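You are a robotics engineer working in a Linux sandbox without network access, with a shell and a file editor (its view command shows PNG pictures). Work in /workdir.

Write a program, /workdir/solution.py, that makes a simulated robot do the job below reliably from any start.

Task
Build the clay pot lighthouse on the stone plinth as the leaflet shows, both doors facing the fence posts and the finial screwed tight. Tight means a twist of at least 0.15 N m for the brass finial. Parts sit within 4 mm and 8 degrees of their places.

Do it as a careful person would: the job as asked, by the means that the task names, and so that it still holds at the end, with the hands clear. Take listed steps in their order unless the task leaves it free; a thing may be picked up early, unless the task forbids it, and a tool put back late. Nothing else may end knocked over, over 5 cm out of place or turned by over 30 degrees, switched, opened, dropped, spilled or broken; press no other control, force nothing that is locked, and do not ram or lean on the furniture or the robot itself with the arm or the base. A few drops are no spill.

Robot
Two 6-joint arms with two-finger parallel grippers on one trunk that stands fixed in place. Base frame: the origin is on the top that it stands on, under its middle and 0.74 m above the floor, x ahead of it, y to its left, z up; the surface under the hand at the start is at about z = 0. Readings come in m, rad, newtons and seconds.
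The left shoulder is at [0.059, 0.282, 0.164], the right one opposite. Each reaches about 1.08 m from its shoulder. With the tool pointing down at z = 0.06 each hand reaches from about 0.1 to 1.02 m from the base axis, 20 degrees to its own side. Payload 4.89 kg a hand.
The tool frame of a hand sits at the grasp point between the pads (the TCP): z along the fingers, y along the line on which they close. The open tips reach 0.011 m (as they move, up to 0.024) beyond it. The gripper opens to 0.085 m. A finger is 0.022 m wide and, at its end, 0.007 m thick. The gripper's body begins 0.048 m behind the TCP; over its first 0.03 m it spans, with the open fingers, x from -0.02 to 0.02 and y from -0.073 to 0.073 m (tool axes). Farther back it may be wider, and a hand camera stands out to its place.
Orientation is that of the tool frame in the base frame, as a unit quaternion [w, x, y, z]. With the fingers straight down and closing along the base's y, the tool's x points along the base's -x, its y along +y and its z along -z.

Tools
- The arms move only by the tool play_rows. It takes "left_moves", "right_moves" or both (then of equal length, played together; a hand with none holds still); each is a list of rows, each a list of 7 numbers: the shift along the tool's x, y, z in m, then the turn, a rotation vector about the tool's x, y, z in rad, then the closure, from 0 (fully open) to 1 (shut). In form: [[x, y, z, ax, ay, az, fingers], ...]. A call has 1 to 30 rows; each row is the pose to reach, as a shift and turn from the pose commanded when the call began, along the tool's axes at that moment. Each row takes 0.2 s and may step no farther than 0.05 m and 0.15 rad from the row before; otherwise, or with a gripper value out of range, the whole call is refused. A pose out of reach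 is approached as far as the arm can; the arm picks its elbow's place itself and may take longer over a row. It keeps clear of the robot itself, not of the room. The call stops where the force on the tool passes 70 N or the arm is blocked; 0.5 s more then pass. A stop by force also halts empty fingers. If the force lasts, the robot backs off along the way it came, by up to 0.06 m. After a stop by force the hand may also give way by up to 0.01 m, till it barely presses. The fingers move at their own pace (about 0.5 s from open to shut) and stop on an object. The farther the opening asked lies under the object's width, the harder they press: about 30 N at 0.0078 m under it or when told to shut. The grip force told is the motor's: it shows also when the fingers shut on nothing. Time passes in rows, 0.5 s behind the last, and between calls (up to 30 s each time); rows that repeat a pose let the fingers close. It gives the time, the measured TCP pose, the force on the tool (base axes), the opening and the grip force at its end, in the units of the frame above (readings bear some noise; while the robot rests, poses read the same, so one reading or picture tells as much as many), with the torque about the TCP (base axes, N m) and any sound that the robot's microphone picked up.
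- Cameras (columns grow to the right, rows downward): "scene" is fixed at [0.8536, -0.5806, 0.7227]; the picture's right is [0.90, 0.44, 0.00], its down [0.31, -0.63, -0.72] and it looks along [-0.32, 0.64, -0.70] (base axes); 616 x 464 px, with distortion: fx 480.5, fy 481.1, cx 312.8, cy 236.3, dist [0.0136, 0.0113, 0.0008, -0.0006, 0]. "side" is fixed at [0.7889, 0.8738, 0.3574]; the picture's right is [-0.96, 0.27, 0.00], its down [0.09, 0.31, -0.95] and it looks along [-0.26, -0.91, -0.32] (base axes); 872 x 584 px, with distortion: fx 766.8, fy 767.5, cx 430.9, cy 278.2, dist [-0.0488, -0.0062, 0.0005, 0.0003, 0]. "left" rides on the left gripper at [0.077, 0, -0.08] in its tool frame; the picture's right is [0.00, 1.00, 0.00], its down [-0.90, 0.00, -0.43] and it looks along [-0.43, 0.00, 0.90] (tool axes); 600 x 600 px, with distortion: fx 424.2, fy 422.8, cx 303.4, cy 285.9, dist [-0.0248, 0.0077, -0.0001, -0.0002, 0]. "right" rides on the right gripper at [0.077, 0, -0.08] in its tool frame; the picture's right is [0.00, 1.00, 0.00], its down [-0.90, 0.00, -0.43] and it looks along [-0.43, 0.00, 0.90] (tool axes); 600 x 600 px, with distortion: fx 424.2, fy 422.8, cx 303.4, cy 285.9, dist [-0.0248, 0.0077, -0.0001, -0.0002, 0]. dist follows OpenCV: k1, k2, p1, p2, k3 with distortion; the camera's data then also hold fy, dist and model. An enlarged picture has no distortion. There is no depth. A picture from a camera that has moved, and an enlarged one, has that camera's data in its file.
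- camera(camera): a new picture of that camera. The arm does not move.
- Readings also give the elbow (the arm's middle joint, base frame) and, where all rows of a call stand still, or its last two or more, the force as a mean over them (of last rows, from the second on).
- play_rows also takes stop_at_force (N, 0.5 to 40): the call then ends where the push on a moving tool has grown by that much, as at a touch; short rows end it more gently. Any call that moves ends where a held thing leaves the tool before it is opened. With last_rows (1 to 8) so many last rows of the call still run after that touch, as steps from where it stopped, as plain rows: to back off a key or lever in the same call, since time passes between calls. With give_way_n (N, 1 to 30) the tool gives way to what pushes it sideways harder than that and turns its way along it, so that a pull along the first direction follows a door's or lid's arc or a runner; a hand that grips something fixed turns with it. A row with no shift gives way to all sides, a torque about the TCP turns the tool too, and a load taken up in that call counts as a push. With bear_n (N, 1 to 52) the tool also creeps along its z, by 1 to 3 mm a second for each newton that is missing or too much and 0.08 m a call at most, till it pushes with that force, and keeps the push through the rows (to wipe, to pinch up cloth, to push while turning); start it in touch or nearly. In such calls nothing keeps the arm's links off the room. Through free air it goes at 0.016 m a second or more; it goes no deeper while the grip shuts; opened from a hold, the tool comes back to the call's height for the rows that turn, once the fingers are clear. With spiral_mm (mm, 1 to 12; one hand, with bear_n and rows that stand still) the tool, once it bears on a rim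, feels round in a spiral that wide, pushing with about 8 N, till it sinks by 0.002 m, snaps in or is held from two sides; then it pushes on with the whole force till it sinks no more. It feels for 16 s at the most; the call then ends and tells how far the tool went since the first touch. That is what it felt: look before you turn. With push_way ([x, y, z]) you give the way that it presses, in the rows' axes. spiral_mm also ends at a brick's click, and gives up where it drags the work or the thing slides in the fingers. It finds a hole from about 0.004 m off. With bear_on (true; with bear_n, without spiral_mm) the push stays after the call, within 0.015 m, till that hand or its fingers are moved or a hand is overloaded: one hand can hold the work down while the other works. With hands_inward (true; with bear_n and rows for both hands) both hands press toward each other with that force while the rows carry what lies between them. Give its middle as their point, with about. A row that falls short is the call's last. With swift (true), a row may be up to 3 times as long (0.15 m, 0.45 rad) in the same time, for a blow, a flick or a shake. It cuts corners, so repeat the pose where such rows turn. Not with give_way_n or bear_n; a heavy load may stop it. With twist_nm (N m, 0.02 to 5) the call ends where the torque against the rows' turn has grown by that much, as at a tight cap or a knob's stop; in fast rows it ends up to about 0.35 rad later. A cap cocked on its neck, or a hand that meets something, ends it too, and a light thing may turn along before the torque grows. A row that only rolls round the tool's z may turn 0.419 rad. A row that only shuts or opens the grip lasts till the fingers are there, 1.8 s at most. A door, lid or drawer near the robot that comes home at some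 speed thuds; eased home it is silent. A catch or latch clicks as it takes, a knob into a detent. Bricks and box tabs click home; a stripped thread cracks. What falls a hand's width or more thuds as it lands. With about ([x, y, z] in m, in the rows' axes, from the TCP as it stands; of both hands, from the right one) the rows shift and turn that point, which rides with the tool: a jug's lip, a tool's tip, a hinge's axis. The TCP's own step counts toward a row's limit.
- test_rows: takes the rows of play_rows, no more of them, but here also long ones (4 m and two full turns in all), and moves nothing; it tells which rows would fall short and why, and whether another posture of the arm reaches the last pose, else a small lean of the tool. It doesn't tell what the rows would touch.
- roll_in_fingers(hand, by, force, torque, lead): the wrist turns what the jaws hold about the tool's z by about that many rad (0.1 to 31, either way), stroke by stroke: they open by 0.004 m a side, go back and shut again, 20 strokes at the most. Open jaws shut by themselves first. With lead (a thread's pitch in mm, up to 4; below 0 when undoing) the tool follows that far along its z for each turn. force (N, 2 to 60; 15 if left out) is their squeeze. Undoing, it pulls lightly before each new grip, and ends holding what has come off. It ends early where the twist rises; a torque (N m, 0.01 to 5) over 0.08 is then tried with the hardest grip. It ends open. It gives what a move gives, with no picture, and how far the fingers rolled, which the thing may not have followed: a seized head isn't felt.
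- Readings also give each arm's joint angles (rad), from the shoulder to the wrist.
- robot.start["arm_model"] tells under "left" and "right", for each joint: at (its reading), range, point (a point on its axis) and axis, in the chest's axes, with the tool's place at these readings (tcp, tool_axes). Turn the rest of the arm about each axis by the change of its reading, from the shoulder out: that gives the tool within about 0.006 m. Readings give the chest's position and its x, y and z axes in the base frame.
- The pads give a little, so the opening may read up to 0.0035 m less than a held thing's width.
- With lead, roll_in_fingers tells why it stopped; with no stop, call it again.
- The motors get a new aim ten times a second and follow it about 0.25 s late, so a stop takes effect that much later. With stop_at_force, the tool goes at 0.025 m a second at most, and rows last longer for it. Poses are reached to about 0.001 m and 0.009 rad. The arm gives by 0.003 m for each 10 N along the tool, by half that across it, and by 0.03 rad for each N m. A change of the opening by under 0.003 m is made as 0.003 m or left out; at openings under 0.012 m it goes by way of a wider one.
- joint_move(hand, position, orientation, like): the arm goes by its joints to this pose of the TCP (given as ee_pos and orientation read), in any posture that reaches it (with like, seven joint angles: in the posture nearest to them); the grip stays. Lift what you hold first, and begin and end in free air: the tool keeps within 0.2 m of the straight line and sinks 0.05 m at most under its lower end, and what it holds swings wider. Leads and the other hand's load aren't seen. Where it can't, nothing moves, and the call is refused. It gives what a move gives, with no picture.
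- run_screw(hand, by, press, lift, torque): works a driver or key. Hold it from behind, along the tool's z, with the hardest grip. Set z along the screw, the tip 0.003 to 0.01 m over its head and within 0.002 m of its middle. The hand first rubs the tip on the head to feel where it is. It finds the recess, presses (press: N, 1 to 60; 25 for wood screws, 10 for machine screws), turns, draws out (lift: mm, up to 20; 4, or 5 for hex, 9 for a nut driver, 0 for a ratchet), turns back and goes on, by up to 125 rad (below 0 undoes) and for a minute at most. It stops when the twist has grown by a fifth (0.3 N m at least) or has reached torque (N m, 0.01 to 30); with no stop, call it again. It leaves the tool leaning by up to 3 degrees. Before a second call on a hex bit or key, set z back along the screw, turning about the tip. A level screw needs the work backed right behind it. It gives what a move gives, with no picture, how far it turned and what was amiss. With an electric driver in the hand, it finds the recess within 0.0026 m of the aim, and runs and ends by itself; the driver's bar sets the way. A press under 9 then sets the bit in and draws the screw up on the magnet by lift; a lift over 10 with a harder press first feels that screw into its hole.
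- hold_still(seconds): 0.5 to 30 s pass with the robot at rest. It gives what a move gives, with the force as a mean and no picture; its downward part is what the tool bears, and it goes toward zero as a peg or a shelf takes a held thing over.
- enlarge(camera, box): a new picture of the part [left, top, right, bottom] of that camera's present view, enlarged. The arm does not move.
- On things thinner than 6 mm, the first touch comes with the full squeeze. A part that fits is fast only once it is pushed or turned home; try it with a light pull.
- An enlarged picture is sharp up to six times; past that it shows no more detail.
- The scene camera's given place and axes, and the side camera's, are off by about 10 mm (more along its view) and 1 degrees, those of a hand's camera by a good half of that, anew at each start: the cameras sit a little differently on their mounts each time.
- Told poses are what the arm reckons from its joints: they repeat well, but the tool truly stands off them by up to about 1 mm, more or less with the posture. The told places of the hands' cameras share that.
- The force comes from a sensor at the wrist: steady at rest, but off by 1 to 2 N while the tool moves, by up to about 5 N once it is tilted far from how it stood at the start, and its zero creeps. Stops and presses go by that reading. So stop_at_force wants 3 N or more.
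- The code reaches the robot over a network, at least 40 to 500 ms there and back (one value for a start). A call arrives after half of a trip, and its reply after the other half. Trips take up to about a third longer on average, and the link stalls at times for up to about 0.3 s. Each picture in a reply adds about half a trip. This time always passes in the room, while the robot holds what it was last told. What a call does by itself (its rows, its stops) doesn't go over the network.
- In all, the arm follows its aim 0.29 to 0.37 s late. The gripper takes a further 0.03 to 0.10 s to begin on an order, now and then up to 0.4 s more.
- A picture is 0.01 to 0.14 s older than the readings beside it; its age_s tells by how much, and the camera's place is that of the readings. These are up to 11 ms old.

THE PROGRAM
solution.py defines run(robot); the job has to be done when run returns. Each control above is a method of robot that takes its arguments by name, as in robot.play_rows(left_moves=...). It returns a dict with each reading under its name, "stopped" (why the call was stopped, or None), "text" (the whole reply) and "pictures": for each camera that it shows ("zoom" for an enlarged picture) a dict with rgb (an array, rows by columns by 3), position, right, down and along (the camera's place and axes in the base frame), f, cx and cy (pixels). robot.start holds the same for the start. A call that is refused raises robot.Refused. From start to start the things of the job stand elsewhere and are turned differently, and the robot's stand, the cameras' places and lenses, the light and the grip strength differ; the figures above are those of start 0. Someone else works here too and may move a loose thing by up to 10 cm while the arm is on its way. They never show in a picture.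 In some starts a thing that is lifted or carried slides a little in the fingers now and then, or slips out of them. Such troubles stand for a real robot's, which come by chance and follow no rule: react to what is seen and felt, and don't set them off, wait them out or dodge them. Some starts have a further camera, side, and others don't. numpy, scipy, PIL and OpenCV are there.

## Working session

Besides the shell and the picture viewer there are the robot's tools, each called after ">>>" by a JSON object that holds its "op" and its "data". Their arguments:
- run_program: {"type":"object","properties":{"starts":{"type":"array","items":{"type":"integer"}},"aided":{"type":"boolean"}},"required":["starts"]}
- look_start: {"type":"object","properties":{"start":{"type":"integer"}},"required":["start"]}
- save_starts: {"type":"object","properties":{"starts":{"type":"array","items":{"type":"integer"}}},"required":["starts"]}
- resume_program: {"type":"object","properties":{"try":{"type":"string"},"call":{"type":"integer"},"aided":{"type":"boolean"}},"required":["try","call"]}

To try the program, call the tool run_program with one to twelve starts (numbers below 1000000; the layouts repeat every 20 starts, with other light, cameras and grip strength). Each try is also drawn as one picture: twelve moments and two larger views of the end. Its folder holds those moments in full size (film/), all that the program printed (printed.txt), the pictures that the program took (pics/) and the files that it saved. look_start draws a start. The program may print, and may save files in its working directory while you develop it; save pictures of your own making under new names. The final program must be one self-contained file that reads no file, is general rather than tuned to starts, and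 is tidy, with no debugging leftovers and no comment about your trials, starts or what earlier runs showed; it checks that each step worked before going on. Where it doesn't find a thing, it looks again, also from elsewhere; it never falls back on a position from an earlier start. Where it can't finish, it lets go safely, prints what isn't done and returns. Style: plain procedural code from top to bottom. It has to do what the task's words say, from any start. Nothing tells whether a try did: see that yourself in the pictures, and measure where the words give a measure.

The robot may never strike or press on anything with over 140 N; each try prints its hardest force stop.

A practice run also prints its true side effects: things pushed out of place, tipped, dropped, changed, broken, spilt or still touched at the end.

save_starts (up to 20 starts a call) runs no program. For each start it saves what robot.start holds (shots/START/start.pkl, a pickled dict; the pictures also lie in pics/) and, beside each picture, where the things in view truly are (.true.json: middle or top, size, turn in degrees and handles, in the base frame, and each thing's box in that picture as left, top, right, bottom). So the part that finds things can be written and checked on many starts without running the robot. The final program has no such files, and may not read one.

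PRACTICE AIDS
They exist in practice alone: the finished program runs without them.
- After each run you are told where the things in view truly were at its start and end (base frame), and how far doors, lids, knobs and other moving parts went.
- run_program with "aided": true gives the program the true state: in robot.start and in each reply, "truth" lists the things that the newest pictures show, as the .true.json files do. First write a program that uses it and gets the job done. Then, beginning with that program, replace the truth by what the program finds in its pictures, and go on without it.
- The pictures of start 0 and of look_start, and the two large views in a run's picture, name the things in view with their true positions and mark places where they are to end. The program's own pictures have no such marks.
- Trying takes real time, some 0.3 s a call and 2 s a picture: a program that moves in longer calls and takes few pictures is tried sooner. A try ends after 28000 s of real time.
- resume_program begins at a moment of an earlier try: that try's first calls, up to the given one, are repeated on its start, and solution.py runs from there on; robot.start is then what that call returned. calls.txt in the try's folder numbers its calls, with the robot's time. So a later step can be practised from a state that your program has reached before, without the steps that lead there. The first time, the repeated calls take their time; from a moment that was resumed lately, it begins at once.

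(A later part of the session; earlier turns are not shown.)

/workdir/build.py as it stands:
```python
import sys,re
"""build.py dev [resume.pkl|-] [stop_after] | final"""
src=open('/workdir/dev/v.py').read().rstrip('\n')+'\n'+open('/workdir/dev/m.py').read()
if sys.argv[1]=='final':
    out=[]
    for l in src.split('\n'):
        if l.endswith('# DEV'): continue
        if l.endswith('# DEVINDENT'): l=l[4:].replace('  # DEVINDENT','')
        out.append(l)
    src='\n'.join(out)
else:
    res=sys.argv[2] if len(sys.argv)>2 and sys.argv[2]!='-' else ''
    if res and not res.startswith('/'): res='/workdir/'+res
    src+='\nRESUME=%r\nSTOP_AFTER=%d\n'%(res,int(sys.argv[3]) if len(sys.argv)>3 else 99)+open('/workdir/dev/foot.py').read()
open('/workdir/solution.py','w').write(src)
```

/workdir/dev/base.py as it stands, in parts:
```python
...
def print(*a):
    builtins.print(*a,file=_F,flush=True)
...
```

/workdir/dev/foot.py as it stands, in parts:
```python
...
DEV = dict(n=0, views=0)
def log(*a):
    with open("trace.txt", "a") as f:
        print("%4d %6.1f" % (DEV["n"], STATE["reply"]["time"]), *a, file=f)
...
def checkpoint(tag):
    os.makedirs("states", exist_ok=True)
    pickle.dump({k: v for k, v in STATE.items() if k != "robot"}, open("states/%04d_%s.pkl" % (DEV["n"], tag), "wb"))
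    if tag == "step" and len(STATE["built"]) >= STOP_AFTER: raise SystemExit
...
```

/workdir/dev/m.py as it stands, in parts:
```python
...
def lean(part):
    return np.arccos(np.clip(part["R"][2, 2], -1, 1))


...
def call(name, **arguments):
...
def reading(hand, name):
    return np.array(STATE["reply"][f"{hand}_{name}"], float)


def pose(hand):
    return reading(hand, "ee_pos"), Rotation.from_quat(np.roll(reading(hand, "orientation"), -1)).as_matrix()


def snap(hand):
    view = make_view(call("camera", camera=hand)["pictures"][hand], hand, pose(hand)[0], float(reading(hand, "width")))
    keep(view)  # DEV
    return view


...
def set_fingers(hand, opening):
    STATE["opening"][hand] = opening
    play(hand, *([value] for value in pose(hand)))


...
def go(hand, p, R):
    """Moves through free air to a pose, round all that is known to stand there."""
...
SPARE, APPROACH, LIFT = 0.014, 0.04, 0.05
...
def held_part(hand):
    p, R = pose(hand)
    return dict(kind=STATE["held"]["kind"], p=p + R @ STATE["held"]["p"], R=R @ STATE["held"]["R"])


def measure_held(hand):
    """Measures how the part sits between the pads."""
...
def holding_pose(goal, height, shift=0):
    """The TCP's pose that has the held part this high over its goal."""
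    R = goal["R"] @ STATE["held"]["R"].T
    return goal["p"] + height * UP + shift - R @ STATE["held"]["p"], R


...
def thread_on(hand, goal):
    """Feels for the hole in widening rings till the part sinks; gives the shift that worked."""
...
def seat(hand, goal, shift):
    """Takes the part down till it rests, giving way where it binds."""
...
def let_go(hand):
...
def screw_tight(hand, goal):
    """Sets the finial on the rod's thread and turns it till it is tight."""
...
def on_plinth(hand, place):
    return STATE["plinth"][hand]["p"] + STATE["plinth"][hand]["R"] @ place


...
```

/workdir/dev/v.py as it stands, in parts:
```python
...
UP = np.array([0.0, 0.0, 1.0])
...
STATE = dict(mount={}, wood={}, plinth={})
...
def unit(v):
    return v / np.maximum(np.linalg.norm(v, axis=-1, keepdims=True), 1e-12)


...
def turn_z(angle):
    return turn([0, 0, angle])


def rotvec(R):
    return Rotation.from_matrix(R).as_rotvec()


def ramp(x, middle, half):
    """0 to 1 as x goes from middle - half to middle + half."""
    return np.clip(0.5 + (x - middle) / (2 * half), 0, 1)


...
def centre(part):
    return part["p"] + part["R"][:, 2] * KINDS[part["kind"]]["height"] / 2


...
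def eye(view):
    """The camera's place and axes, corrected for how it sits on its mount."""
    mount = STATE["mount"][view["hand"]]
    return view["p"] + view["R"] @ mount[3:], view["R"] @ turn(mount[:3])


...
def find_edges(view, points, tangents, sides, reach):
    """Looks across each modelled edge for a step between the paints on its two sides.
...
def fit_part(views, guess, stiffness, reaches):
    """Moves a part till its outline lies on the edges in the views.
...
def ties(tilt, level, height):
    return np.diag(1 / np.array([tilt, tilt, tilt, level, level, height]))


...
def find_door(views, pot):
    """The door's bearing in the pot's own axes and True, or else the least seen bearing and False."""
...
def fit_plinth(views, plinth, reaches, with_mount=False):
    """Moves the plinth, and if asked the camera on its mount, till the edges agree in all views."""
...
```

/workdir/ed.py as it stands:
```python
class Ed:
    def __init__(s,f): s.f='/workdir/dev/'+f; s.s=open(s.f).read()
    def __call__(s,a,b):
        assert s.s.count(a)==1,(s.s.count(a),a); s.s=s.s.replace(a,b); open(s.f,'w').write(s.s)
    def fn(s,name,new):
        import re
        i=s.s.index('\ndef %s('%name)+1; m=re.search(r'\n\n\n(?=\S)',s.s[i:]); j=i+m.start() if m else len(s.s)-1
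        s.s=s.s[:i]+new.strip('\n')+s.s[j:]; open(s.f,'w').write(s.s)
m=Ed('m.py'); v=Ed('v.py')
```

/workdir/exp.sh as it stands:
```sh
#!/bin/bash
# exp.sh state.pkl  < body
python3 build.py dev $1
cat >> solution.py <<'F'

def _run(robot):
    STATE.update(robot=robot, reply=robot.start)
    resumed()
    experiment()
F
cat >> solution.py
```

```bash
cd /workdir; cat > /tmp/e.py <<'E'
import sys; sys.path.insert(0,'/workdir')
from ed import *
v("def find_edges(view, points, tangents, sides, reach):","def find_edges(view, points, tangents, sides, reach, trust=0.0):")
v('''    Gives the step's offset in pixels,''','''    A strong step between other colours counts by the share trust.
    Gives the step's offset in pixels,''')
v('''    merit = agree * np.sqrt(here)''','''    agree = np.maximum(agree, trust * ramp(here, 5, 2.5) * np.where(sides[:, :1] == sides[:, 1:], 0.6, 1))
    merit = agree * np.sqrt(here)''')
v("def fit_part(views, guess, stiffness, reaches):","def fit_part(views, guess, stiffness, reaches, trust=0.0):")
v("offset, clear, pull = find_edges(view, points, tangents, sides, pixels)","offset, clear, pull = find_edges(view, points, tangents, sides, pixels, trust)")
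v("rows = [np.diag(np.r_[1 / give, 20, 20, 1]), ]","rows = [np.diag(np.r_[1 / give, 300, 300, 30])]")
m("    return fit_part(views, part, stiffness, reaches)","    return fit_part(views, part, stiffness, reaches, trust=0.7)")
m("np.diag(1 / np.array(give)) @ axes, reaches) for","np.diag(1 / np.array(give)) @ axes, reaches, 0.75) for")
m('''    return dict(part, flat=False)
''','''    axis = part["R"][:, 2]
    level = unit(np.cross(axis, UP))
    return dict(part, R=np.c_[np.cross(level, axis), level, axis], flat=False)
''')
m('''def look_at(''','''def track_plinth(view):
    """Follows the plinth, which may creep under a push, where a view shows enough of it."""
    held = [held_part(view["hand"])] if STATE["held"] else []
    old = STATE["plinth"][view["hand"]]
    new = fit_plinth([dict(view, screens=STATE["built"] + held)], old, (6, 4, 3, 2, 2))
    log("track", (new["p"] - old["p"]) * 1000, "%.2f %.2f" % (np.degrees(rotvec(new["R"] @ old["R"].T)[2]), new["score"]))  # DEV
    if new["score"] > 0.8:
        spin, middle = new["R"] @ old["R"].T, old["p"]
        for thing in STATE["built"] + list(STATE["plinth"].values()):
            thing.update(p=new["p"] + spin @ (thing["p"] - middle), R=spin @ thing["R"])


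def look_at(''')
m('''def measure_held(hand):
    """Measures how the part sits between the pads."""
    view = snap(hand)
''','''def measure_held(view):
    """Measures how the part sits between the pads."""
''')
m.fn('set_down','''
def set_down(plan):
    """Carries the held part to its goal, lets go and gives it as the camera then sees it."""
    hand, goal = plan["hand"], plan["goal"]
    goal = dict(goal, R=goal["R"] @ turn_z(plan["yaw"]))
    go(hand, *holding_pose(goal, goal.get("clear", LIFT)))
    view = snap(hand)
    measure_held(view)
    if "entry" in goal:
        track_plinth(view)
        goal.update(p=on_plinth(hand, goal["place"]), R=STATE["plinth"][hand]["R"] @ turn_z(plan["yaw"]))
    STATE["free"] = reading(hand, "contact_force")
    checkpoint("hover")  # DEV
    if goal["kind"] == "finial" and "entry" in goal:
        screw_tight(hand, goal)
    else:
        seat(hand, goal, thread_on(hand, goal) if "entry" in goal else 0)
    door = STATE["held"]["door"]
    let_go(hand)
    view = snap(hand)
    seen = fit_part([dict(view, screens=STATE["built"])], goal, ties(0.02, 0.002, 0.001), (0.004, 0.002, 0.0012), 0.7)
    log("placed", goal["kind"], (centre(seen) - centre(goal)) * 1000, "lean %.1f score %.2f" % (np.degrees(lean(seen)), seen["score"]), find_door([view], seen) if door else "")  # DEV
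    track_plinth(dict(view))
    return dict(goal, door=door)
''')
m('''        log(reply["text"][-700:])  # DEV''','''        log(reply["stopped"], reply["fingers rolled"], (pose(hand)[0] - holding_pose(goal, 0)[0]) * 1000)  # DEV''')
m("np.eye(3), half=np.array([0.28, 0.22])","np.eye(3), half=np.array([0.28, 0.22])")
E
python3 /tmp/e.py; ./exp.sh runs/010_start0/states/0254_step.pkl <<'E'
def experiment():
    hand="left"; STATE["held"]=None
    print(STATE["reply"].keys())
    set_fingers(hand,0)
    p,R=pose(hand); print(p,reading(hand,"wrist_torque"),reading(hand,"width"),reading(hand,"grasp_force"))
    for k in range(14):
        r=call("play_rows",left_moves=[[0,0,0,0,0,-0.012,1]]*4)
        print(k,"%.3f"%rotvec(R.T@pose(hand)[1])[2],r["left_wrist_torque"],r["stopped"])
    set_fingers(hand,0.04)
E
sed -n 249,251p runs/010_start0/calls.txt
```

```text
249 507.6 s roll_in_fingers
250 560.1 s roll_in_fingers
251 561.6 s play_rows
```

>>> {"op": "resume_program", "data": {"try": "010_start0", "call": 250}}

```text
start 0: the program ran to its end; ended at 583 s after 16 calls; force stops 0; side effects: none; picture: runs/012_start0/film.png
truly, at the start (base frame, m): stone plinth middle [0.466, 0.029, 0.112], turned 91.0 degrees; white tower pot middle [0.292, -0.249, 0.033], turned -128.0 degrees; cane spacer middle [0.568, -0.346, 0.018], turned -46.0 degrees; red tower pot middle [0.502, -0.145, 0.037], turned 91.0 degrees; cane spacer middle [0.367, -0.107, 0.027], turned -79.0 degrees; small tower pot middle [0.612, -0.227, 0.035], turned 69.0 degrees; gallery saucer middle [0.632, 0.082, 0.007], turned -144.0 degrees; lantern bead middle [0.472, 0.303, 0.022], turned 91.0 degrees; lantern roof middle [0.533, 0.423, 0.008], turned 57.0 degrees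; cottage pot middle [0.495, -0.28, 0.03], turned 72.0 degrees; cottage roof middle [0.61, 0.421, 0.017], turned 177.0 degrees; fence post middle [0.382, 0.371, 0.031], turned 17.0 degrees; fence post middle [0.615, 0.167, 0.022], turned 57.0 degrees; fence post middle [0.673, 0.286, 0.022], turned -18.0 degrees; fence post middle [0.658, 0.187, 0.022], turned -132.0 degrees; brass finial middle [0.471, 0.363, 0.021], turned 91.0 degrees
truly, at the end (base frame, m): stone plinth middle [0.465, 0.03, 0.112], turned 91.0 degrees; white tower pot middle [0.439, 0.069, 0.055], turned 92.0 degrees; cane spacer middle [0.439, 0.069, 0.106], turned -44.0 degrees; red tower pot middle [0.439, 0.069, 0.101], turned 64.0 degrees; cane spacer middle [0.438, 0.069, 0.147], turned -75.0 degrees; small tower pot middle [0.438, 0.069, 0.144], turned 74.0 degrees; gallery saucer middle [0.438, 0.069, 0.176], turned -140.0 degrees; lantern bead middle [0.439, 0.07, 0.187], turned 97.0 degrees; lantern roof middle [0.438, 0.069, 0.208], turned 62.0 degrees; cottage pot middle [0.495, -0.28, 0.03], turned 72.0 degrees; cottage roof middle [0.61, 0.421, 0.017], turned 177.0 degrees; fence post middle [0.382, 0.371, 0.031], turned 17.0 degrees; fence post middle [0.615, 0.167, 0.022], turned 57.0 degrees; fence post middle [0.673, 0.286, 0.022], turned -18.0 degrees; fence post middle [0.658, 0.187, 0.022], turned -132.0 degrees; brass finial middle [0.439, 0.069, 0.228], turned -168.0 degrees
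dict_keys(['stopped', 'text', 'time', 'left_ee_pos', 'left_orientation', 'left_contact_force', 'left_mean force', 'left_wrist_torque', 'left_width', 'left_grasp_force', 'left_joint angles', 'left_elbow', 'right_ee_pos', 'right_orientation', 'right_contact_force', 'right_mean force', 'right_wrist_torque', 'right_width', 'right_grasp_force', 'right_joint angles', 'right_elbow', 'chest position', 'chest axes', 'fingers rolled', 'strokes', 'pictures', 'arm_model'])
[0.4 0.1 0.2] [ 0.   0.1 -0. ] 0.0233 29.8
0 -0.007 [-0.03, 0.2, -0.01] None
1 -0.020 [0.14, 0.06, -0.07] None
2 -0.028 [0.08, 0.01, -0.07] None
3 -0.047 [0.17, 0.01, -0.04] None
4 -0.056 [0.18, -0.02, -0.03] None
5 -0.066 [-0.11, 0.15, -0.01] None
6 -0.077 [0.08, 0.03, -0.08] None
7 -0.090 [-0.11, 0.16, -0.03] None
8 -0.103 [0.05, 0.12, -0.07] None
9 -0.115 [-0.07, 0.11, -0.06] None
10 -0.130 [-0.05, 0.1, -0.08] None
11 -0.140 [-0.02, 0.13, 0.0] None
12 -0.151 [-0.01, 0.1, -0.06] None
13 -0.163 [0.12, -0.02, -0.06] None
```

```bash
cd /workdir; ./exp.sh runs/010_start0/states/0254_step.pkl <<'E'
def experiment():
    hand="left"; STATE["held"]=None
    def tq():
        return np.mean([call("hold_still",seconds=0.5)["left_wrist_torque"][2] for _ in range(3)])
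    print("zero %.3f"%tq())
    set_fingers(hand,0)
    p,R=pose(hand); print("shut %.3f"%tq())
    for k in range(16):
        r=call("play_rows",left_moves=[[0,0,0,0,0,0.02 if k<8 else 0.06,1]]*2)
        t=tq()
        print(k,"%.3f"%rotvec(R.T@pose(hand)[1])[2],r["left_wrist_torque"][2],"%.3f"%t,r["left_contact_force"],r["stopped"],[l for l in r["text"].split("\n") if "sound" in l or "hear" in l])
        if abs(t)>0.4: break
    set_fingers(hand,0.04)
E
```

```text
(no output)
```

>>> {"op": "resume_program", "data": {"try": "010_start0", "call": 250}}

```text
start 0: the program ran to its end; ended at 639 s after 72 calls; force stops 0; side effects: none; picture: runs/013_start0/film.png
truly, at the start (base frame, m): stone plinth middle [0.466, 0.029, 0.112], turned 91.0 degrees; white tower pot middle [0.292, -0.249, 0.033], turned -128.0 degrees; cane spacer middle [0.568, -0.346, 0.018], turned -46.0 degrees; red tower pot middle [0.502, -0.145, 0.037], turned 91.0 degrees; cane spacer middle [0.367, -0.107, 0.027], turned -79.0 degrees; small tower pot middle [0.612, -0.227, 0.035], turned 69.0 degrees; gallery saucer middle [0.632, 0.082, 0.007], turned -144.0 degrees; lantern bead middle [0.472, 0.303, 0.022], turned 91.0 degrees; lantern roof middle [0.533, 0.423, 0.008], turned 57.0 degrees; cottage pot middle [0.495, -0.28, 0.03], turned 72.0 degrees; cottage roof middle [0.61, 0.421, 0.017], turned 177.0 degrees; fence post middle [0.382, 0.371, 0.031], turned 17.0 degrees; fence post middle [0.615, 0.167, 0.022], turned 57.0 degrees; fence post middle [0.673, 0.286, 0.022], turned -18.0 degrees; fence post middle [0.658, 0.187, 0.022], turned -132.0 degrees; brass finial middle [0.471, 0.363, 0.021], turned 91.0 degrees
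truly, at the end (base frame, m): stone plinth middle [0.465, 0.03, 0.112], turned 91.0 degrees; white tower pot middle [0.439, 0.069, 0.055], turned 92.0 degrees; red tower pot middle [0.439, 0.069, 0.101], turned 58.0 degrees; small tower pot middle [0.438, 0.07, 0.144], turned 63.0 degrees; gallery saucer middle [0.438, 0.069, 0.176], turned -151.0 degrees; lantern bead middle [0.439, 0.07, 0.187], turned 84.0 degrees; lantern roof middle [0.438, 0.069, 0.208], turned 48.0 degrees; cottage pot middle [0.495, -0.28, 0.03], turned 72.0 degrees; cottage roof middle [0.61, 0.421, 0.017], turned 177.0 degrees; fence post middle [0.382, 0.371, 0.031], turned 17.0 degrees; fence post middle [0.615, 0.167, 0.022], turned 57.0 degrees; fence post middle [0.673, 0.286, 0.022], turned -18.0 degrees; fence post middle [0.658, 0.187, 0.022], turned -132.0 degrees; brass finial middle [0.439, 0.069, 0.228], turned 175.0 degrees; lighthouse leaflet middle [0.236, 0.055, 0.133], turned 91.0 degrees; lighthouse trim board middle [0.492, 0.298, 0.005], turned 91.0 degrees
zero -0.017
shut 0.010
0 0.022 0.11 0.070 [0.8, -0.7, 0.7] None []
1 0.041 0.14 0.053 [1.0, 0.1, 0.7] None []
2 0.061 0.14 0.050 [0.2, 0.4, 1.2] None []
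3 0.080 0.17 0.090 [-0.1, 0.4, 1.7] None []
4 0.100 0.17 0.077 [-0.4, 0.3, 1.3] None []
5 0.124 0.2 0.073 [1.3, -0.1, 0.9] None []
6 0.142 0.14 0.073 [0.6, -0.2, 0.3] None []
7 0.157 0.21 0.073 [-0.5, 0.1, 1.0] None []
8 0.222 0.16 0.100 [-0.2, -0.2, 0.6] None []
9 0.280 0.18 0.053 [1.2, 0.0, 0.1] None []
10 0.341 0.18 0.077 [0.4, -0.1, 0.3] None []
11 0.407 0.13 0.027 [0.5, -0.1, 0.4] None []
12 0.464 0.11 -0.020 [0.3, 0.0, 0.0] None []
13 0.525 0.07 0.020 [0.8, 0.1, -0.3] None []
14 0.585 0.03 -0.060 [0.3, 0.5, 0.5] None []
15 0.645 0.08 -0.020 [0.7, -0.5, 0.0] None []
```

```bash
cd /workdir; ./exp.sh runs/010_start0/states/0254_step.pkl <<'E'
def experiment():
    hand="left"; STATE["held"]=None
    def fin():
        r=call("camera",camera="left")
        t=r["truth"]; t=t["things"] if isinstance(t,dict) else t
        return [x for x in t if "finial" in x["name"]]
    print(fin())
    yaw=lambda:[(x.get("turned_deg",x.get("turn_deg")),x["centre"][2]) for x in fin()]
    for tq,force in ((0.25,30),(0.35,30),(0.5,30)):
        r=call("roll_in_fingers",hand=hand,by=2,lead=1.25,torque=tq,force=force)
        print(tq,r["stopped"],r["fingers rolled"],r["strokes"],r["left_wrist_torque"],[l for l in r["text"].split("\n") if "sound" in l or "hear" in l],[[v for k,v in x.items() if "turn" in k or k=="centre"] for x in fin()])
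    set_fingers(hand,0)
    p,R=pose(hand)
    for tw in (0.1,0.15,0.2):
        r=call("play_rows",left_moves=[[0,0,0,0,0,-0.04*k,1] for k in range(1,9)],twist_nm=tw)
        print("undo",tw,"%.3f"%rotvec(R.T@pose(hand)[1])[2],r["left_wrist_torque"][2],r["stopped"],[[v for k,v in x.items() if "turn" in k] for x in fin()])
    set_fingers(hand,0.04)
E
```

```text
(no output)
```

>>> {"op": "resume_program", "data": {"try": "010_start0", "call": 250, "aided": true}}

```text
start 0: the program ran to its end; ended at 621 s after 15 calls; force stops 0; side effects: none; picture: runs/014_start0/film.png
truly, at the start (base frame, m): stone plinth middle [0.466, 0.029, 0.112], turned 91.0 degrees; white tower pot middle [0.292, -0.249, 0.033], turned -128.0 degrees; cane spacer middle [0.568, -0.346, 0.018], turned -46.0 degrees; red tower pot middle [0.502, -0.145, 0.037], turned 91.0 degrees; cane spacer middle [0.367, -0.107, 0.027], turned -79.0 degrees; small tower pot middle [0.612, -0.227, 0.035], turned 69.0 degrees; gallery saucer middle [0.632, 0.082, 0.007], turned -144.0 degrees; lantern bead middle [0.472, 0.303, 0.022], turned 91.0 degrees; lantern roof middle [0.533, 0.423, 0.008], turned 57.0 degrees; cottage pot middle [0.495, -0.28, 0.03], turned 72.0 degrees; cottage roof middle [0.61, 0.421, 0.017], turned 177.0 degrees; fence post middle [0.382, 0.371, 0.031], turned 17.0 degrees; fence post middle [0.615, 0.167, 0.022], turned 57.0 degrees; fence post middle [0.673, 0.286, 0.022], turned -18.0 degrees; fence post middle [0.658, 0.187, 0.022], turned -132.0 degrees; brass finial middle [0.471, 0.363, 0.021], turned 91.0 degrees
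truly, at the end (base frame, m): stone plinth middle [0.465, 0.03, 0.112], turned 91.0 degrees; white tower pot middle [0.439, 0.07, 0.055], turned 92.0 degrees; red tower pot middle [0.439, 0.069, 0.101], turned 58.0 degrees; small tower pot middle [0.438, 0.07, 0.144], turned 64.0 degrees; gallery saucer middle [0.438, 0.069, 0.176], turned -150.0 degrees; lantern bead middle [0.439, 0.07, 0.187], turned 85.0 degrees; lantern roof middle [0.438, 0.069, 0.208], turned 50.0 degrees; cottage pot middle [0.495, -0.28, 0.03], turned 72.0 degrees; cottage roof middle [0.61, 0.421, 0.017], turned 177.0 degrees; fence post middle [0.382, 0.371, 0.031], turned 17.0 degrees; fence post middle [0.615, 0.167, 0.022], turned 57.0 degrees; fence post middle [0.673, 0.286, 0.022], turned -18.0 degrees; fence post middle [0.658, 0.187, 0.022], turned -132.0 degrees; brass finial middle [0.439, 0.069, 0.228], turned 176.0 degrees; lighthouse leaflet middle [0.236, 0.055, 0.133], turned 91.0 degrees; lighthouse trim board middle [0.492, 0.298, 0.005], turned 91.0 degrees
[{'name': 'brass finial', 'centre': [0.439, 0.069, 0.228], 'size': [0.024, 0.024, 0.024], 'yaw': -175.0, 'tilt': 0, 'foot_top_z': [0.216, 0.24]}]
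0.25 the twist at the wrist rose to the torque asked for 0.995 2 [-0.06, 0.14, -0.03] [] [[[0.439, 0.069, 0.228]]]
0.35 None 2.007 3 [0.03, 0.1, -0.01] [] [[[0.439, 0.069, 0.228]]]
0.5 None 2.007 3 [-0.02, 0.06, 0.0] [] [[[0.439, 0.069, 0.228]]]
undo 0.1 -0.012 0.18 stopped in row 2 (left hand): the torque grew by the amount asked; the commanded pose is now the measured one [[]]
undo 0.15 -0.221 0.2 stopped in row 7 (left hand): the torque grew by the amount asked; the commanded pose is now the measured one [[]]
undo 0.2 -0.253 0.16 stopped in row 3 (left hand): the torque grew by the amount asked; the commanded pose is now the measured one [[]]
```

```bash
cd /workdir; python3 build.py dev; python3 -c "import solution"
```

```text
(no output)
```

>>> {"op": "run_program", "data": {"starts": [4,6,7,8,10,19,1,3]}}

```text
start 4: the program ran to its end; ended at 614 s after 267 calls; force stops 0; side effects: lh post3 is still touched; picture: runs/015_start4/film.png
truly, at the start (base frame, m): stone plinth middle [0.47, -0.017, 0.112], turned 91.0 degrees; white tower pot middle [0.446, -0.426, 0.033], turned 178.0 degrees; cane spacer middle [0.382, -0.156, 0.027], turned 52.0 degrees; red tower pot middle [0.564, -0.327, 0.037], turned 44.0 degrees; cane spacer middle [0.396, -0.301, 0.027], turned -22.0 degrees; small tower pot middle [0.648, -0.135, 0.03], turned -33.0 degrees; gallery saucer middle [0.64, 0.426, 0.007], turned 56.0 degrees; lantern bead middle [0.48, 0.255, 0.022], turned 90.0 degrees; lantern roof middle [0.453, 0.178, 0.017], turned -61.0 degrees; cottage pot middle [0.663, -0.338, 0.021], turned 99.0 degrees; cottage roof middle [0.429, 0.454, 0.012], turned -69.0 degrees; fence post middle [0.37, 0.204, 0.031], turned 53.0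 degrees; fence post middle [0.511, 0.39, 0.022], turned 174.0 degrees; fence post middle [0.661, 0.149, 0.007], turned 90.0 degrees; fence post middle [0.668, 0.258, 0.022], turned 139.0 degrees; brass finial middle [0.48, 0.315, 0.021], turned 90.0 degrees
truly, at the end (base frame, m): stone plinth middle [0.469, -0.016, 0.112], turned 91.0 degrees; white tower pot middle [0.444, 0.025, 0.055], turned 91.0 degrees; cane spacer middle [0.443, 0.023, 0.106], turned 38.0 degrees; red tower pot middle [0.443, 0.024, 0.101], turned 89.0 degrees; cane spacer middle [0.444, 0.024, 0.147], turned -15.0 degrees; small tower pot middle [0.443, 0.024, 0.144], turned -8.0 degrees; gallery saucer middle [0.444, 0.023, 0.176], turned 56.0 degrees; lantern bead middle [0.444, 0.024, 0.187], turned 120.0 degrees; lantern roof middle [0.444, 0.022, 0.208], turned -61.0 degrees; cottage pot middle [0.443, -0.072, 0.043], turned 92.0 degrees; cottage roof middle [0.442, -0.071, 0.076], turned -83.0 degrees; fence post middle [0.37, 0.204, 0.031], turned 53.0 degrees; fence post middle [0.511, 0.39, 0.022], turned 174.0 degrees; fence post middle [0.661, 0.149, 0.007], turned 90.0 degrees; fence post middle [0.526, -0.091, 0.073], turned 140.0 degrees; brass finial middle [0.444, 0.023, 0.228], turned -171.0 degrees
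Trouble: the post has shifted in the fingers
Not done: post, post, post, post - still holding

start 6: the program ran to its end; ended at 114 s after 46 calls; force stops 0; side effects: none; picture: runs/015_start6/film.png
truly, at the start (base frame, m): stone plinth middle [0.449, -0.017, 0.112], turned 83.0 degrees; white tower pot middle [0.365, -0.364, 0.038], turned -91.0 degrees; cane spacer middle [0.294, -0.307, 0.018], turned 63.0 degrees; red tower pot middle [0.553, -0.185, 0.037], turned -106.0 degrees; cane spacer middle [0.594, -0.378, 0.018], turned 161.0 degrees; small tower pot middle [0.614, -0.024, 0.026], turned -77.0 degrees; gallery saucer middle [0.503, 0.151, 0.016], turned 178.0 degrees; lantern bead middle [0.48, 0.255, 0.022], turned 90.0 degrees; lantern roof middle [0.502, 0.407, 0.008], turned 72.0 degrees; cottage pot middle [0.678, -0.288, 0.021], turned -15.0 degrees; cottage roof middle [0.639, 0.103, 0.012], turned -74.0 degrees; fence post middle [0.57, 0.373, 0.007], turned 178.0 degrees; fence post middle [0.376, 0.333, 0.031], turned -133.0 degrees; fence post middle [0.367, 0.292, 0.031], turned -9.0 degrees; fence post middle [0.666, 0.169, 0.022], turned 46.0 degrees; brass finial middle [0.48, 0.315, 0.021], turned 90.0 degrees
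truly, at the end (base frame, m): stone plinth middle [0.449, -0.017, 0.112], turned 83.0 degrees; white tower pot middle [0.365, -0.364, 0.038], turned -91.0 degrees; cane spacer middle [0.294, -0.307, 0.018], turned 63.0 degrees; red tower pot middle [0.553, -0.185, 0.037], turned -106.0 degrees; cane spacer middle [0.594, -0.378, 0.018], turned 161.0 degrees; small tower pot middle [0.614, -0.024, 0.026], turned -77.0 degrees; gallery saucer middle [0.503, 0.151, 0.016], turned 178.0 degrees; lantern bead middle [0.48, 0.255, 0.022], turned 90.0 degrees; lantern roof middle [0.502, 0.407, 0.008], turned 72.0 degrees; cottage pot middle [0.678, -0.288, 0.021], turned -15.0 degrees; cottage roof middle [0.639, 0.103, 0.012], turned -74.0 degrees; fence post middle [0.57, 0.373, 0.007], turned 178.0 degrees; fence post middle [0.376, 0.333, 0.031], turned -133.0 degrees; fence post middle [0.367, 0.292, 0.031], turned -9.0 degrees; fence post middle [0.666, 0.169, 0.022], turned 46.0 degrees; brass finial middle [0.48, 0.315, 0.021], turned 90.0 degrees
Trouble: there is no free way
Not done: white pot, spacer, red pot, spacer, small pot, saucer, bead, lantern roof, finial, cottage pot, cottage roof, post, post, post, post - there is no free way

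start 7: the program ran to its end; ended at 265 s after 126 calls; force stops 0; side effects: lh cane1 is still touched; lh plinth is still touched; picture: runs/015_start7/film.png
truly, at the start (base frame, m): stone plinth middle [0.462, 0.087, 0.112], turned 98.0 degrees; white tower pot middle [0.381, -0.208, 0.042], turned -73.0 degrees; cane spacer middle [0.449, -0.303, 0.018], turned 130.0 degrees; red tower pot middle [0.654, -0.092, 0.033], turned -86.0 degrees; cane spacer middle [0.602, -0.169, 0.027], turned 119.0 degrees; small tower pot middle [0.591, -0.273, 0.031], turned -38.0 degrees; gallery saucer middle [0.635, 0.038, 0.007], turned 35.0 degrees; lantern bead middle [0.48, 0.355, 0.022], turned 90.0 degrees; lantern roof middle [0.614, 0.366, 0.017], turned 82.0 degrees; cottage pot middle [0.387, -0.066, 0.03], turned 93.0 degrees; cottage roof middle [0.697, 0.294, 0.012], turned 121.0 degrees; fence post middle [0.349, 0.358, 0.022], turned -124.0 degrees; fence post middle [0.566, 0.499, 0.022], turned -6.0 degrees; fence post middle [0.589, 0.472, 0.007], turned 178.0 degrees; fence post middle [0.549, 0.574, 0.022], turned -31.0 degrees; brass finial middle [0.48, 0.415, 0.021], turned 90.0 degrees
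truly, at the end (base frame, m): stone plinth middle [0.508, 0.094, 0.112], turned 100.0 degrees; white tower pot middle [0.435, 0.125, 0.055], turned 98.0 degrees; cane spacer middle [0.449, -0.303, 0.018], turned 130.0 degrees; red tower pot middle [0.654, -0.092, 0.033], turned -86.0 degrees; cane spacer middle [0.431, 0.125, 0.215], turned 127.0 degrees; small tower pot middle [0.591, -0.273, 0.031], turned -38.0 degrees; gallery saucer middle [0.635, 0.038, 0.007], turned 35.0 degrees; lantern bead middle [0.48, 0.355, 0.022], turned 90.0 degrees; lantern roof middle [0.614, 0.366, 0.017], turned 82.0 degrees; cottage pot middle [0.387, -0.066, 0.03], turned 93.0 degrees; cottage roof middle [0.697, 0.294, 0.012], turned 121.0 degrees; fence post middle [0.349, 0.358, 0.022], turned -124.0 degrees; fence post middle [0.566, 0.499, 0.022], turned -6.0 degrees; fence post middle [0.589, 0.472, 0.007], turned 178.0 degrees; fence post middle [0.549, 0.574, 0.022], turned -31.0 degrees; brass finial middle [0.48, 0.415, 0.021], turned 90.0 degrees
Trouble: the spacer sticks
Not done: spacer, red pot, spacer, small pot, saucer, bead, lantern roof, finial, cottage pot, cottage roof, post, post, post, post - still holding

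start 8: the program ran to its end; ended at 625 s after 297 calls; force stops 0; side effects: lh post1 is still touched; picture: runs/015_start8/film.png
truly, at the start (base frame, m): stone plinth middle [0.473, 0.061, 0.112], turned 75.0 degrees; white tower pot middle [0.338, -0.305, 0.038], turned 35.0 degrees; cane spacer middle [0.665, -0.011, 0.018], turned -103.0 degrees; red tower pot middle [0.655, 0.125, 0.028], turned -177.0 degrees; cane spacer middle [0.676, -0.053, 0.018], turned 137.0 degrees; small tower pot middle [0.534, -0.13, 0.035], turned -69.0 degrees; gallery saucer middle [0.406, 0.279, 0.016], turned 39.0 degrees; lantern bead middle [0.48, 0.305, 0.022], turned 90.0 degrees; lantern roof middle [0.466, 0.428, 0.008], turned -96.0 degrees; cottage pot middle [0.654, -0.215, 0.025], turned -42.0 degrees; cottage roof middle [0.558, 0.293, 0.021], turned -153.0 degrees; fence post middle [0.302, 0.413, 0.022], turned -125.0 degrees; fence post middle [0.591, 0.373, 0.031], turned 157.0 degrees; fence post middle [0.39, 0.425, 0.007], turned 174.0 degrees; fence post middle [0.294, 0.348, 0.022], turned -170.0 degrees; brass finial middle [0.48, 0.365, 0.021], turned 90.0 degrees
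truly, at the end (base frame, m): stone plinth middle [0.472, 0.062, 0.112], turned 75.0 degrees; white tower pot middle [0.459, 0.106, 0.055], turned 75.0 degrees; cane spacer middle [0.459, 0.106, 0.106], turned -80.0 degrees; red tower pot middle [0.458, 0.106, 0.101], turned -147.0 degrees; cane spacer middle [0.459, 0.106, 0.147], turned 134.0 degrees; small tower pot middle [0.458, 0.105, 0.144], turned -69.0 degrees; gallery saucer middle [0.458, 0.106, 0.176], turned 38.0 degrees; lantern bead middle [0.458, 0.106, 0.187], turned 81.0 degrees; lantern roof middle [0.458, 0.106, 0.208], turned -99.0 degrees; cottage pot middle [0.431, 0.015, 0.043], turned 73.0 degrees; cottage roof middle [0.431, 0.016, 0.076], turned -153.0 degrees; fence post middle [0.302, 0.413, 0.022], turned -125.0 degrees; fence post middle [0.505, -0.025, 0.074], turned 157.0 degrees; fence post middle [0.39, 0.425, 0.007], turned 174.0 degrees; fence post middle [0.294, 0.348, 0.022], turned -170.0 degrees; brass finial middle [0.458, 0.107, 0.228], turned -173.0 degrees
Trouble: the spacer isn't where it was
Trouble: the finial slipped out of the fingers
Trouble: the post has shifted in the fingers
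Not done: post, post, post, post - still holding

start 10: the program ran to its end; ended at 226 s after 106 calls; force stops 0; side effects: lh cane1 is still touched; picture: runs/015_start10/film.png
truly, at the start (base frame, m): stone plinth middle [0.404, 0.084, 0.112], turned 97.0 degrees; white tower pot middle [0.357, -0.244, 0.042], turned -144.0 degrees; cane spacer middle [0.576, -0.023, 0.018], turned -80.0 degrees; red tower pot middle [0.565, 0.135, 0.028], turned -41.0 degrees; cane spacer middle [0.624, 0.01, 0.018], turned 116.0 degrees; small tower pot middle [0.477, -0.143, 0.035], turned -50.0 degrees; gallery saucer middle [0.502, 0.375, 0.016], turned 168.0 degrees; lantern bead middle [0.441, 0.34, 0.022], turned 85.0 degrees; lantern roof middle [0.277, 0.395, 0.008], turned -88.0 degrees; cottage pot middle [0.566, -0.327, 0.021], turned 122.0 degrees; cottage roof middle [0.57, 0.238, 0.021], turned 46.0 degrees; fence post middle [0.565, 0.473, 0.022], turned 75.0 degrees; fence post middle [0.629, 0.36, 0.022], turned 154.0 degrees; fence post middle [0.566, 0.328, 0.031], turned 105.0 degrees; fence post middle [0.481, 0.494, 0.022], turned -22.0 degrees; brass finial middle [0.447, 0.4, 0.021], turned 85.0 degrees
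truly, at the end (base frame, m): stone plinth middle [0.404, 0.084, 0.112], turned 97.0 degrees; white tower pot middle [0.375, 0.122, 0.055], turned 97.0 degrees; cane spacer middle [0.576, -0.023, 0.018], turned -80.0 degrees; red tower pot middle [0.565, 0.135, 0.028], turned -41.0 degrees; cane spacer middle [0.375, 0.121, 0.145], turned 141.0 degrees; small tower pot middle [0.477, -0.143, 0.035], turned -50.0 degrees; gallery saucer middle [0.502, 0.375, 0.016], turned 168.0 degrees; lantern bead middle [0.441, 0.34, 0.022], turned 85.0 degrees; lantern roof middle [0.277, 0.395, 0.008], turned -88.0 degrees; cottage pot middle [0.566, -0.327, 0.021], turned 122.0 degrees; cottage roof middle [0.57, 0.238, 0.021], turned 46.0 degrees; fence post middle [0.565, 0.473, 0.022], turned 75.0 degrees; fence post middle [0.629, 0.36, 0.022], turned 154.0 degrees; fence post middle [0.566, 0.328, 0.031], turned 105.0 degrees; fence post middle [0.481, 0.494, 0.022], turned -22.0 degrees; brass finial middle [0.447, 0.4, 0.021], turned 85.0 degrees
Trouble: the spacer sticks
Not done: spacer, red pot, spacer, small pot, saucer, bead, lantern roof, finial, cottage pot, cottage roof, post, post, post, post - still holding

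start 19: the program ran to its end; ended at 731 s after 281 calls; force stops 0; side effects: lh post3 is still touched; picture: runs/015_start19/film.png
truly, at the start (base frame, m): stone plinth middle [0.457, 0.058, 0.112], turned 82.0 degrees; white tower pot middle [0.445, -0.121, 0.042], turned -38.0 degrees; cane spacer middle [0.535, -0.31, 0.018], turned 17.0 degrees; red tower pot middle [0.613, 0.016, 0.028], turned -49.0 degrees; cane spacer middle [0.67, -0.259, 0.018], turned 80.0 degrees; small tower pot middle [0.678, -0.176, 0.026], turned 99.0 degrees; gallery saucer middle [0.399, 0.334, 0.016], turned 11.0 degrees; lantern bead middle [0.499, 0.291, 0.022], turned 90.0 degrees; lantern roof middle [0.598, 0.309, 0.017], turned 38.0 degrees; cottage pot middle [0.385, -0.234, 0.03], turned -61.0 degrees; cottage roof middle [0.633, 0.173, 0.018], turned 22.0 degrees; fence post middle [0.268, 0.35, 0.022], turned 25.0 degrees; fence post middle [0.677, 0.237, 0.007], turned -90.0 degrees; fence post middle [0.567, 0.44, 0.022], turned -129.0 degrees; fence post middle [0.682, 0.32, 0.022], turned 133.0 degrees; brass finial middle [0.499, 0.351, 0.021], turned 90.0 degrees
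truly, at the end (base frame, m): stone plinth middle [0.457, 0.059, 0.112], turned 83.0 degrees; white tower pot middle [0.437, 0.101, 0.055], turned 83.0 degrees; cane spacer middle [0.438, 0.102, 0.106], turned 24.0 degrees; red tower pot middle [0.437, 0.101, 0.101], turned -27.0 degrees; cane spacer middle [0.437, 0.101, 0.147], turned 103.0 degrees; small tower pot middle [0.436, 0.102, 0.144], turned 121.0 degrees; gallery saucer middle [0.437, 0.101, 0.176], turned 19.0 degrees; lantern bead middle [0.437, 0.102, 0.187], turned 97.0 degrees; lantern roof middle [0.437, 0.101, 0.208], turned 44.0 degrees; cottage pot middle [0.422, 0.008, 0.043], turned 83.0 degrees; cottage roof middle [0.422, 0.008, 0.076], turned -58.0 degrees; fence post middle [0.268, 0.35, 0.022], turned 25.0 degrees; fence post middle [0.677, 0.237, 0.007], turned -90.0 degrees; fence post middle [0.567, 0.44, 0.022], turned -129.0 degrees; fence post middle [0.5, -0.022, 0.075], turned 171.0 degrees; brass finial middle [0.437, 0.102, 0.228], turned -168.0 degrees
Trouble: the post has shifted in the fingers
Not done: post, post, post, post - still holding

start 1: the program ran to its end; ended at 824 s after 359 calls; force stops 0; side effects: none; picture: runs/015_start1/film.png
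truly, at the start (base frame, m): stone plinth middle [0.466, -0.014, 0.112], turned 82.0 degrees; white tower pot middle [0.425, -0.326, 0.042], turned 31.0 degrees; cane spacer middle [0.647, -0.182, 0.027], turned 7.0 degrees; red tower pot middle [0.643, -0.337, 0.034], turned -1.0 degrees; cane spacer middle [0.682, -0.04, 0.018], turned 97.0 degrees; small tower pot middle [0.644, -0.123, 0.03], turned 91.0 degrees; gallery saucer middle [0.465, 0.148, 0.016], turned 27.0 degrees; lantern bead middle [0.48, 0.255, 0.022], turned 90.0 degrees; lantern roof middle [0.664, 0.401, 0.008], turned -134.0 degrees; cottage pot middle [0.566, -0.211, 0.03], turned -142.0 degrees; cottage roof middle [0.65, 0.039, 0.012], turned -21.0 degrees; fence post middle [0.636, 0.114, 0.022], turned 36.0 degrees; fence post middle [0.514, 0.456, 0.022], turned -11.0 degrees; fence post middle [0.54, 0.276, 0.031], turned -134.0 degrees; fence post middle [0.579, 0.192, 0.031], turned -141.0 degrees; brass finial middle [0.48, 0.315, 0.021], turned 90.0 degrees
truly, at the end (base frame, m): stone plinth middle [0.466, -0.013, 0.112], turned 82.0 degrees; white tower pot middle [0.448, 0.029, 0.055], turned 80.0 degrees; cane spacer middle [0.447, 0.029, 0.106], turned 28.0 degrees; red tower pot middle [0.447, 0.028, 0.101], turned 23.0 degrees; cane spacer middle [0.447, 0.03, 0.147], turned 106.0 degrees; small tower pot middle [0.447, 0.029, 0.144], turned 123.0 degrees; gallery saucer middle [0.448, 0.029, 0.176], turned 36.0 degrees; lantern bead middle [0.447, 0.03, 0.187], turned 82.0 degrees; lantern roof middle [0.447, 0.029, 0.208], turned -128.0 degrees; cottage pot middle [0.43, -0.064, 0.043], turned 83.0 degrees; cottage roof middle [0.431, -0.064, 0.076], turned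 -44.0 degrees; fence post middle [0.516, -0.046, 0.032], turned 28.0 degrees; fence post middle [0.531, 0.053, 0.032], turned -4.0 degrees; fence post middle [0.523, 0.004, 0.032], turned -156.0 degrees; fence post middle [0.508, -0.096, 0.032], turned -151.0 degrees; brass finial middle [0.447, 0.03, 0.228], turned -169.0 degrees

start 3: the program ran to its end; ended at 105 s after 46 calls; force stops 0; side effects: none; picture: runs/015_start3/film.png
truly, at the start (base frame, m): stone plinth middle [0.442, 0.01, 0.112], turned 95.0 degrees; white tower pot middle [0.407, -0.366, 0.04], turned 55.0 degrees; cane spacer middle [0.64, -0.023, 0.018], turned 80.0 degrees; red tower pot middle [0.585, -0.232, 0.037], turned -125.0 degrees; cane spacer middle [0.632, -0.082, 0.018], turned 39.0 degrees; small tower pot middle [0.663, -0.367, 0.03], turned 14.0 degrees; gallery saucer middle [0.318, 0.313, 0.007], turned -57.0 degrees; lantern bead middle [0.499, 0.249, 0.022], turned 91.0 degrees; lantern roof middle [0.589, 0.467, 0.008], turned 129.0 degrees; cottage pot middle [0.572, -0.349, 0.03], turned -76.0 degrees; cottage roof middle [0.643, 0.036, 0.012], turned 70.0 degrees; fence post middle [0.613, 0.117, 0.022], turned 158.0 degrees; fence post middle [0.532, 0.286, 0.031], turned -83.0 degrees; fence post middle [0.632, 0.201, 0.031], turned -15.0 degrees; fence post middle [0.596, 0.382, 0.022], turned -76.0 degrees; brass finial middle [0.498, 0.309, 0.021], turned 91.0 degrees
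truly, at the end (base frame, m): stone plinth middle [0.442, 0.01, 0.112], turned 95.0 degrees; white tower pot middle [0.407, -0.366, 0.04], turned 55.0 degrees; cane spacer middle [0.64, -0.023, 0.018], turned 80.0 degrees; red tower pot middle [0.585, -0.232, 0.037], turned -125.0 degrees; cane spacer middle [0.632, -0.082, 0.018], turned 39.0 degrees; small tower pot middle [0.663, -0.367, 0.03], turned 14.0 degrees; gallery saucer middle [0.318, 0.313, 0.007], turned -57.0 degrees; lantern bead middle [0.499, 0.249, 0.022], turned 91.0 degrees; lantern roof middle [0.589, 0.467, 0.008], turned 129.0 degrees; cottage pot middle [0.572, -0.349, 0.03], turned -76.0 degrees; cottage roof middle [0.643, 0.036, 0.012], turned 70.0 degrees; fence post middle [0.613, 0.117, 0.022], turned 158.0 degrees; fence post middle [0.532, 0.286, 0.031], turned -83.0 degrees; fence post middle [0.632, 0.201, 0.031], turned -15.0 degrees; fence post middle [0.596, 0.382, 0.022], turned -76.0 degrees; brass finial middle [0.498, 0.309, 0.021], turned 91.0 degrees
Trouble: there is no free way
Not done: white pot, spacer, red pot, spacer, small pot, saucer, bead, lantern roof, finial, cottage pot, cottage roof, post, post, post, post - there is no free way
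```

```bash
cd /workdir; grep -v found runs/015_start7/trace.txt | cut -c1-170 | head -50; echo; grep -v found runs/015_start10/trace.txt | cut -c1-170 | tail -22; for s in 6 3; do grep -E "white|TROUBLE|plan" runs/015_start$s/trace.txt | cut -c1-170; done
```

```text
  20   36.5 plinth right [463.1  88.5   0. ] 7.829034844265619 0.9870973064805724 [ 5.4 -4.7 -2.4 -0.1  0.2  2.3]
  40   80.4 plinth left [462.1  86.2   0. ] 7.619681917176807 0.9848019892981583 [ 11.5 -12.9   3.9  -2.1   4.1  -5.5]
  40   80.4 leaflet [335.   88.5   0. ] [0. 0. 4.] 0.48273835
  40   80.4 plan white pot direct inf cost 4.5 left tilt 0 roll 210 yaw 0 [ 382.2 -207.2    9. ] [ 316. -324.    0.]
  43  109.7 confirm white pot [-1.  -0.5  0. ] lean 0.0 score 0.91
  46  114.7 confirm white pot [0.4 0.1 0.1] lean 0.0 score 0.87
  47  117.4 gripped 55.9 56.955555555555556
  51  127.3 held tight [0.1 0.9 0.1] [0.1 0.2 0. ] 0.79 y -0.07
  51  127.3 held loose [0.1 1.  0.2] [0.  0.2 0. ] 0.80 y -0.02
  52  130.8 lower 5.1 [ 0.4 -0.5  4.9] [-0.7 -0.7 -0.9]
  53  133.8 lower -4.0 [0.3 0.  0.1] [-0.5 -0.5  0.2]
  57  139.2 placed white pot [0.4 0.5 0.3] lean 0.2 score 0.90 (np.float64(0.0), True)
  57  139.2 track [0. 0. 0.] 0.00 0.00
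  57  139.2 plan white pot direct 2.5 cost 2.5 right tilt 68 roll 330 yaw 0 [ 316. -324.    0.] [432.9 124.7  22. ]
  61  151.2 confirm white pot [ 2.4  0.9 -0. ] lean 0.0 score 0.70
  64  156.0 confirm white pot [ 0.7 -0.5 -0.3] lean 0.2 score 0.87
  66  159.8 gripped 59.2 59.44404120645216
  70  168.5 held tight [-0.2  0.6  0.5] [-0.  -0.1 -0.1] 0.78 y 0.08
  70  168.5 held loose [-0.5  0.7  0.7] [-0.  -0.2 -0.1] 0.75 y 0.14
  70  168.5 track [ 0.2 -1.6  0. ] -0.15 0.05
  71  173.4 lower 144.0 [  0.7   0.2 145.7] [ 0.6 -0.3  0.3]
  73  176.1 lower 135.0 [  0.8   0.6 143.1] [ 1.5  1.2 -0.6]
  76  181.1 lower 135.0 [  1.4   1.1 136.9] [1.  0.5 0. ]
  79  185.5 lower 135.0 [ -0.1   1.5 140.5] [ 0.7 -0.2  0.3]
  82  189.5 lower 135.0 [ -0.7   1.2 142.7] [ 2.6  2.4 -1.4]
  85  193.4 lower 135.0 [ -0.   -0.9 143.9] [ 2.5  3.4 -1.5]
  88  198.6 lower 135.0 [  1.5  -1.9 134.9] [0.4 0.1 0.3]
  89  200.1 lower 89.9 [  2.   -1.  129.6] [ 3.3  2.4 -1.4]
  90  201.6 lower 84.6 [  2.6  -1.  127.4] [ 3.5  1.3 -0.6]
  91  203.0 lower 82.4 [  2.1  -0.7 125.7] [ 1.8  0.7 -0.2]
  92  204.4 lower 80.7 [  1.9  -0.6 123.5] [ 2.2  1.8 -0.2]
  93  205.8 lower 78.5 [  2.   -1.  121.7] [ 2.8  1.9 -1.5]
  94  207.4 lower 76.7 [  2.   -0.1 114.4] [ 0.3  0.4 -0.2]
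  95  210.4 lower 69.4 [ 2.2 -0.2 69.3] [ 0.3 -0.2  0.5]
  96  213.4 lower 24.3 [ 3.   0.9 24.8] [-1.7  0.2  1. ]
  97  215.4 lower 4.0 [3.4 0.7 3.4] [ 0.  -0.2  0.2]
  98  218.0 lower -4.0 [3.  0.4 0.1] [ 0.1 -0.4  2.1]
 102  222.9 placed white pot [ 1.4  0.8 -1.4] lean 1.9 score 0.71 (np.float64(0.5934119456780721), True)
 102  222.9 track [-0.3 -0.5  0. ] -0.95 0.08
 102  222.9 plan spacer direct 2.8 cost 2.8 right tilt 60 roll 330 yaw 0 [ 603.5 -167.7    9. ] [432.9 124.7  88. ]
 104  228.3 confirm spacer [ 0.5 -1.6 -0. ] lean 0.0 score 1.00
 107  233.4 confirm spacer [-0.2  0.  -0.3] lean 0.1 score 0.99
 108  235.3 gripped 20.8 20.994228887306136
 111  241.5 held tight [-0.1 -0.6  0.4] [-0.1  0.3 -0.1] 0.99 y 0.17
 111  241.5 held loose [-1.4 -0.7  1.9] [-0.3 -0.8 -0.5] 0.96 y 0.08
 111  241.5 track [-0.2  0.9  0. ] -0.12 0.00
 112  243.8 lower 140.0 [  0.4   0.3 140.3] [0.1 0.  1.1]
 114  247.8 lower 131.0 [  0.4   0.1 131. ] [ 0.  -0.7  1. ]
 115  250.1 lower 86.0 [ -0.3  -0.1 107.9] [ 0.1 -0.3  1.8]
 116  251.4 lower 62.9 [ -0.1   0.  107.7] [-0.1 -0.3  1.8]

  81  180.4 plan spacer direct 2.9 cost 2.9 right tilt 60 roll 315 yaw 15 [624.2  10.4   0.2] [375.7 121.1  88. ]
  83  185.5 confirm spacer [ 1.5  0.1 -0. ] lean 0.0 score 0.97
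  86  190.5 confirm spacer [-0.3 -0.3 -0.3] lean 0.1 score 0.91
  88  193.7 gripped 20.400000000000002 20.994228887306136
  91  199.5 held tight [0.7 0.5 0.7] [-0.1  0.2 -0.1] 0.98 y 0.54
  91  199.5 held loose [-0.4  0.6  2. ] [-0.2 -0.2 -0.3] 0.98 y 0.64
  91  199.5 track [-3.7 -1.2  0. ] -3.75 0.03
  92  202.2 lower 140.0 [  0.7   0.1 139.8] [ 2.4 -1.7 -0.2]
  94  206.2 lower 131.0 [ -0.4  -0.4 131.1] [ 1.8 -1.3 -0.1]
  95  209.2 lower 86.1 [-0.5 -0.4 85.3] [ 1.4 -1.7 -0.4]
  96  211.2 lower 40.3 [-0.6 -0.2 69.6] [ 1.6 -1.4 -1.4]
  97  213.1 lower 24.6 [-0.8 -0.3 58.2] [ 2.4 -2.  -1.1]
  98  214.6 lower 13.2 [-0.4 -0.  54.5] [ 1.8 -2.1 -0.8]
  99  216.0 lower 9.5 [-0.6  0.2 52.5] [ 2.1 -1.3 -0.7]
 100  217.5 lower 7.5 [-0.6 -0.1 49.6] [ 1.7 -2.1 -1.3]
 101  218.8 lower 4.6 [-0.3  0.2 48.8] [ 1.7 -2.2 -0.9]
 102  220.3 lower 4.0 [-0.5  0.2 44.9] [ 1.6 -2.2 -0.7]
 103  221.8 lower 4.0 [-0.6  0.2 41.6] [ 2.3 -1.8 -0.9]
 104  223.2 lower 4.0 [-0.3  0.2 40.5] [ 1.6 -2.6 -0.4]
 105  224.6 lower 4.0 [-0.6 -0.1 40.1] [ 1.2 -2.4 -1.1]
 106  225.9 lower 4.0 [-0.7  0.  39.2] [ 1.5 -1.6 -0.5]
 106  225.9 TROUBLE the spacer sticks
  40   75.3 found white pot [ 366.6 -364.3   38.8] lean 7.8 score 0.97 False False
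  43  103.1 plan white pot direct inf cost 5.2 right tilt 0 roll 0 yaw 0 [ 369.2 -360.7    6.1] [ 448. -408.    0.]
  43  103.1 TROUBLE there is no free way
  40   77.5 found white pot [ 405.8 -366.7   41. ] lean 10.6 score 0.91 False False
  43   99.3 TROUBLE there is no free way
```

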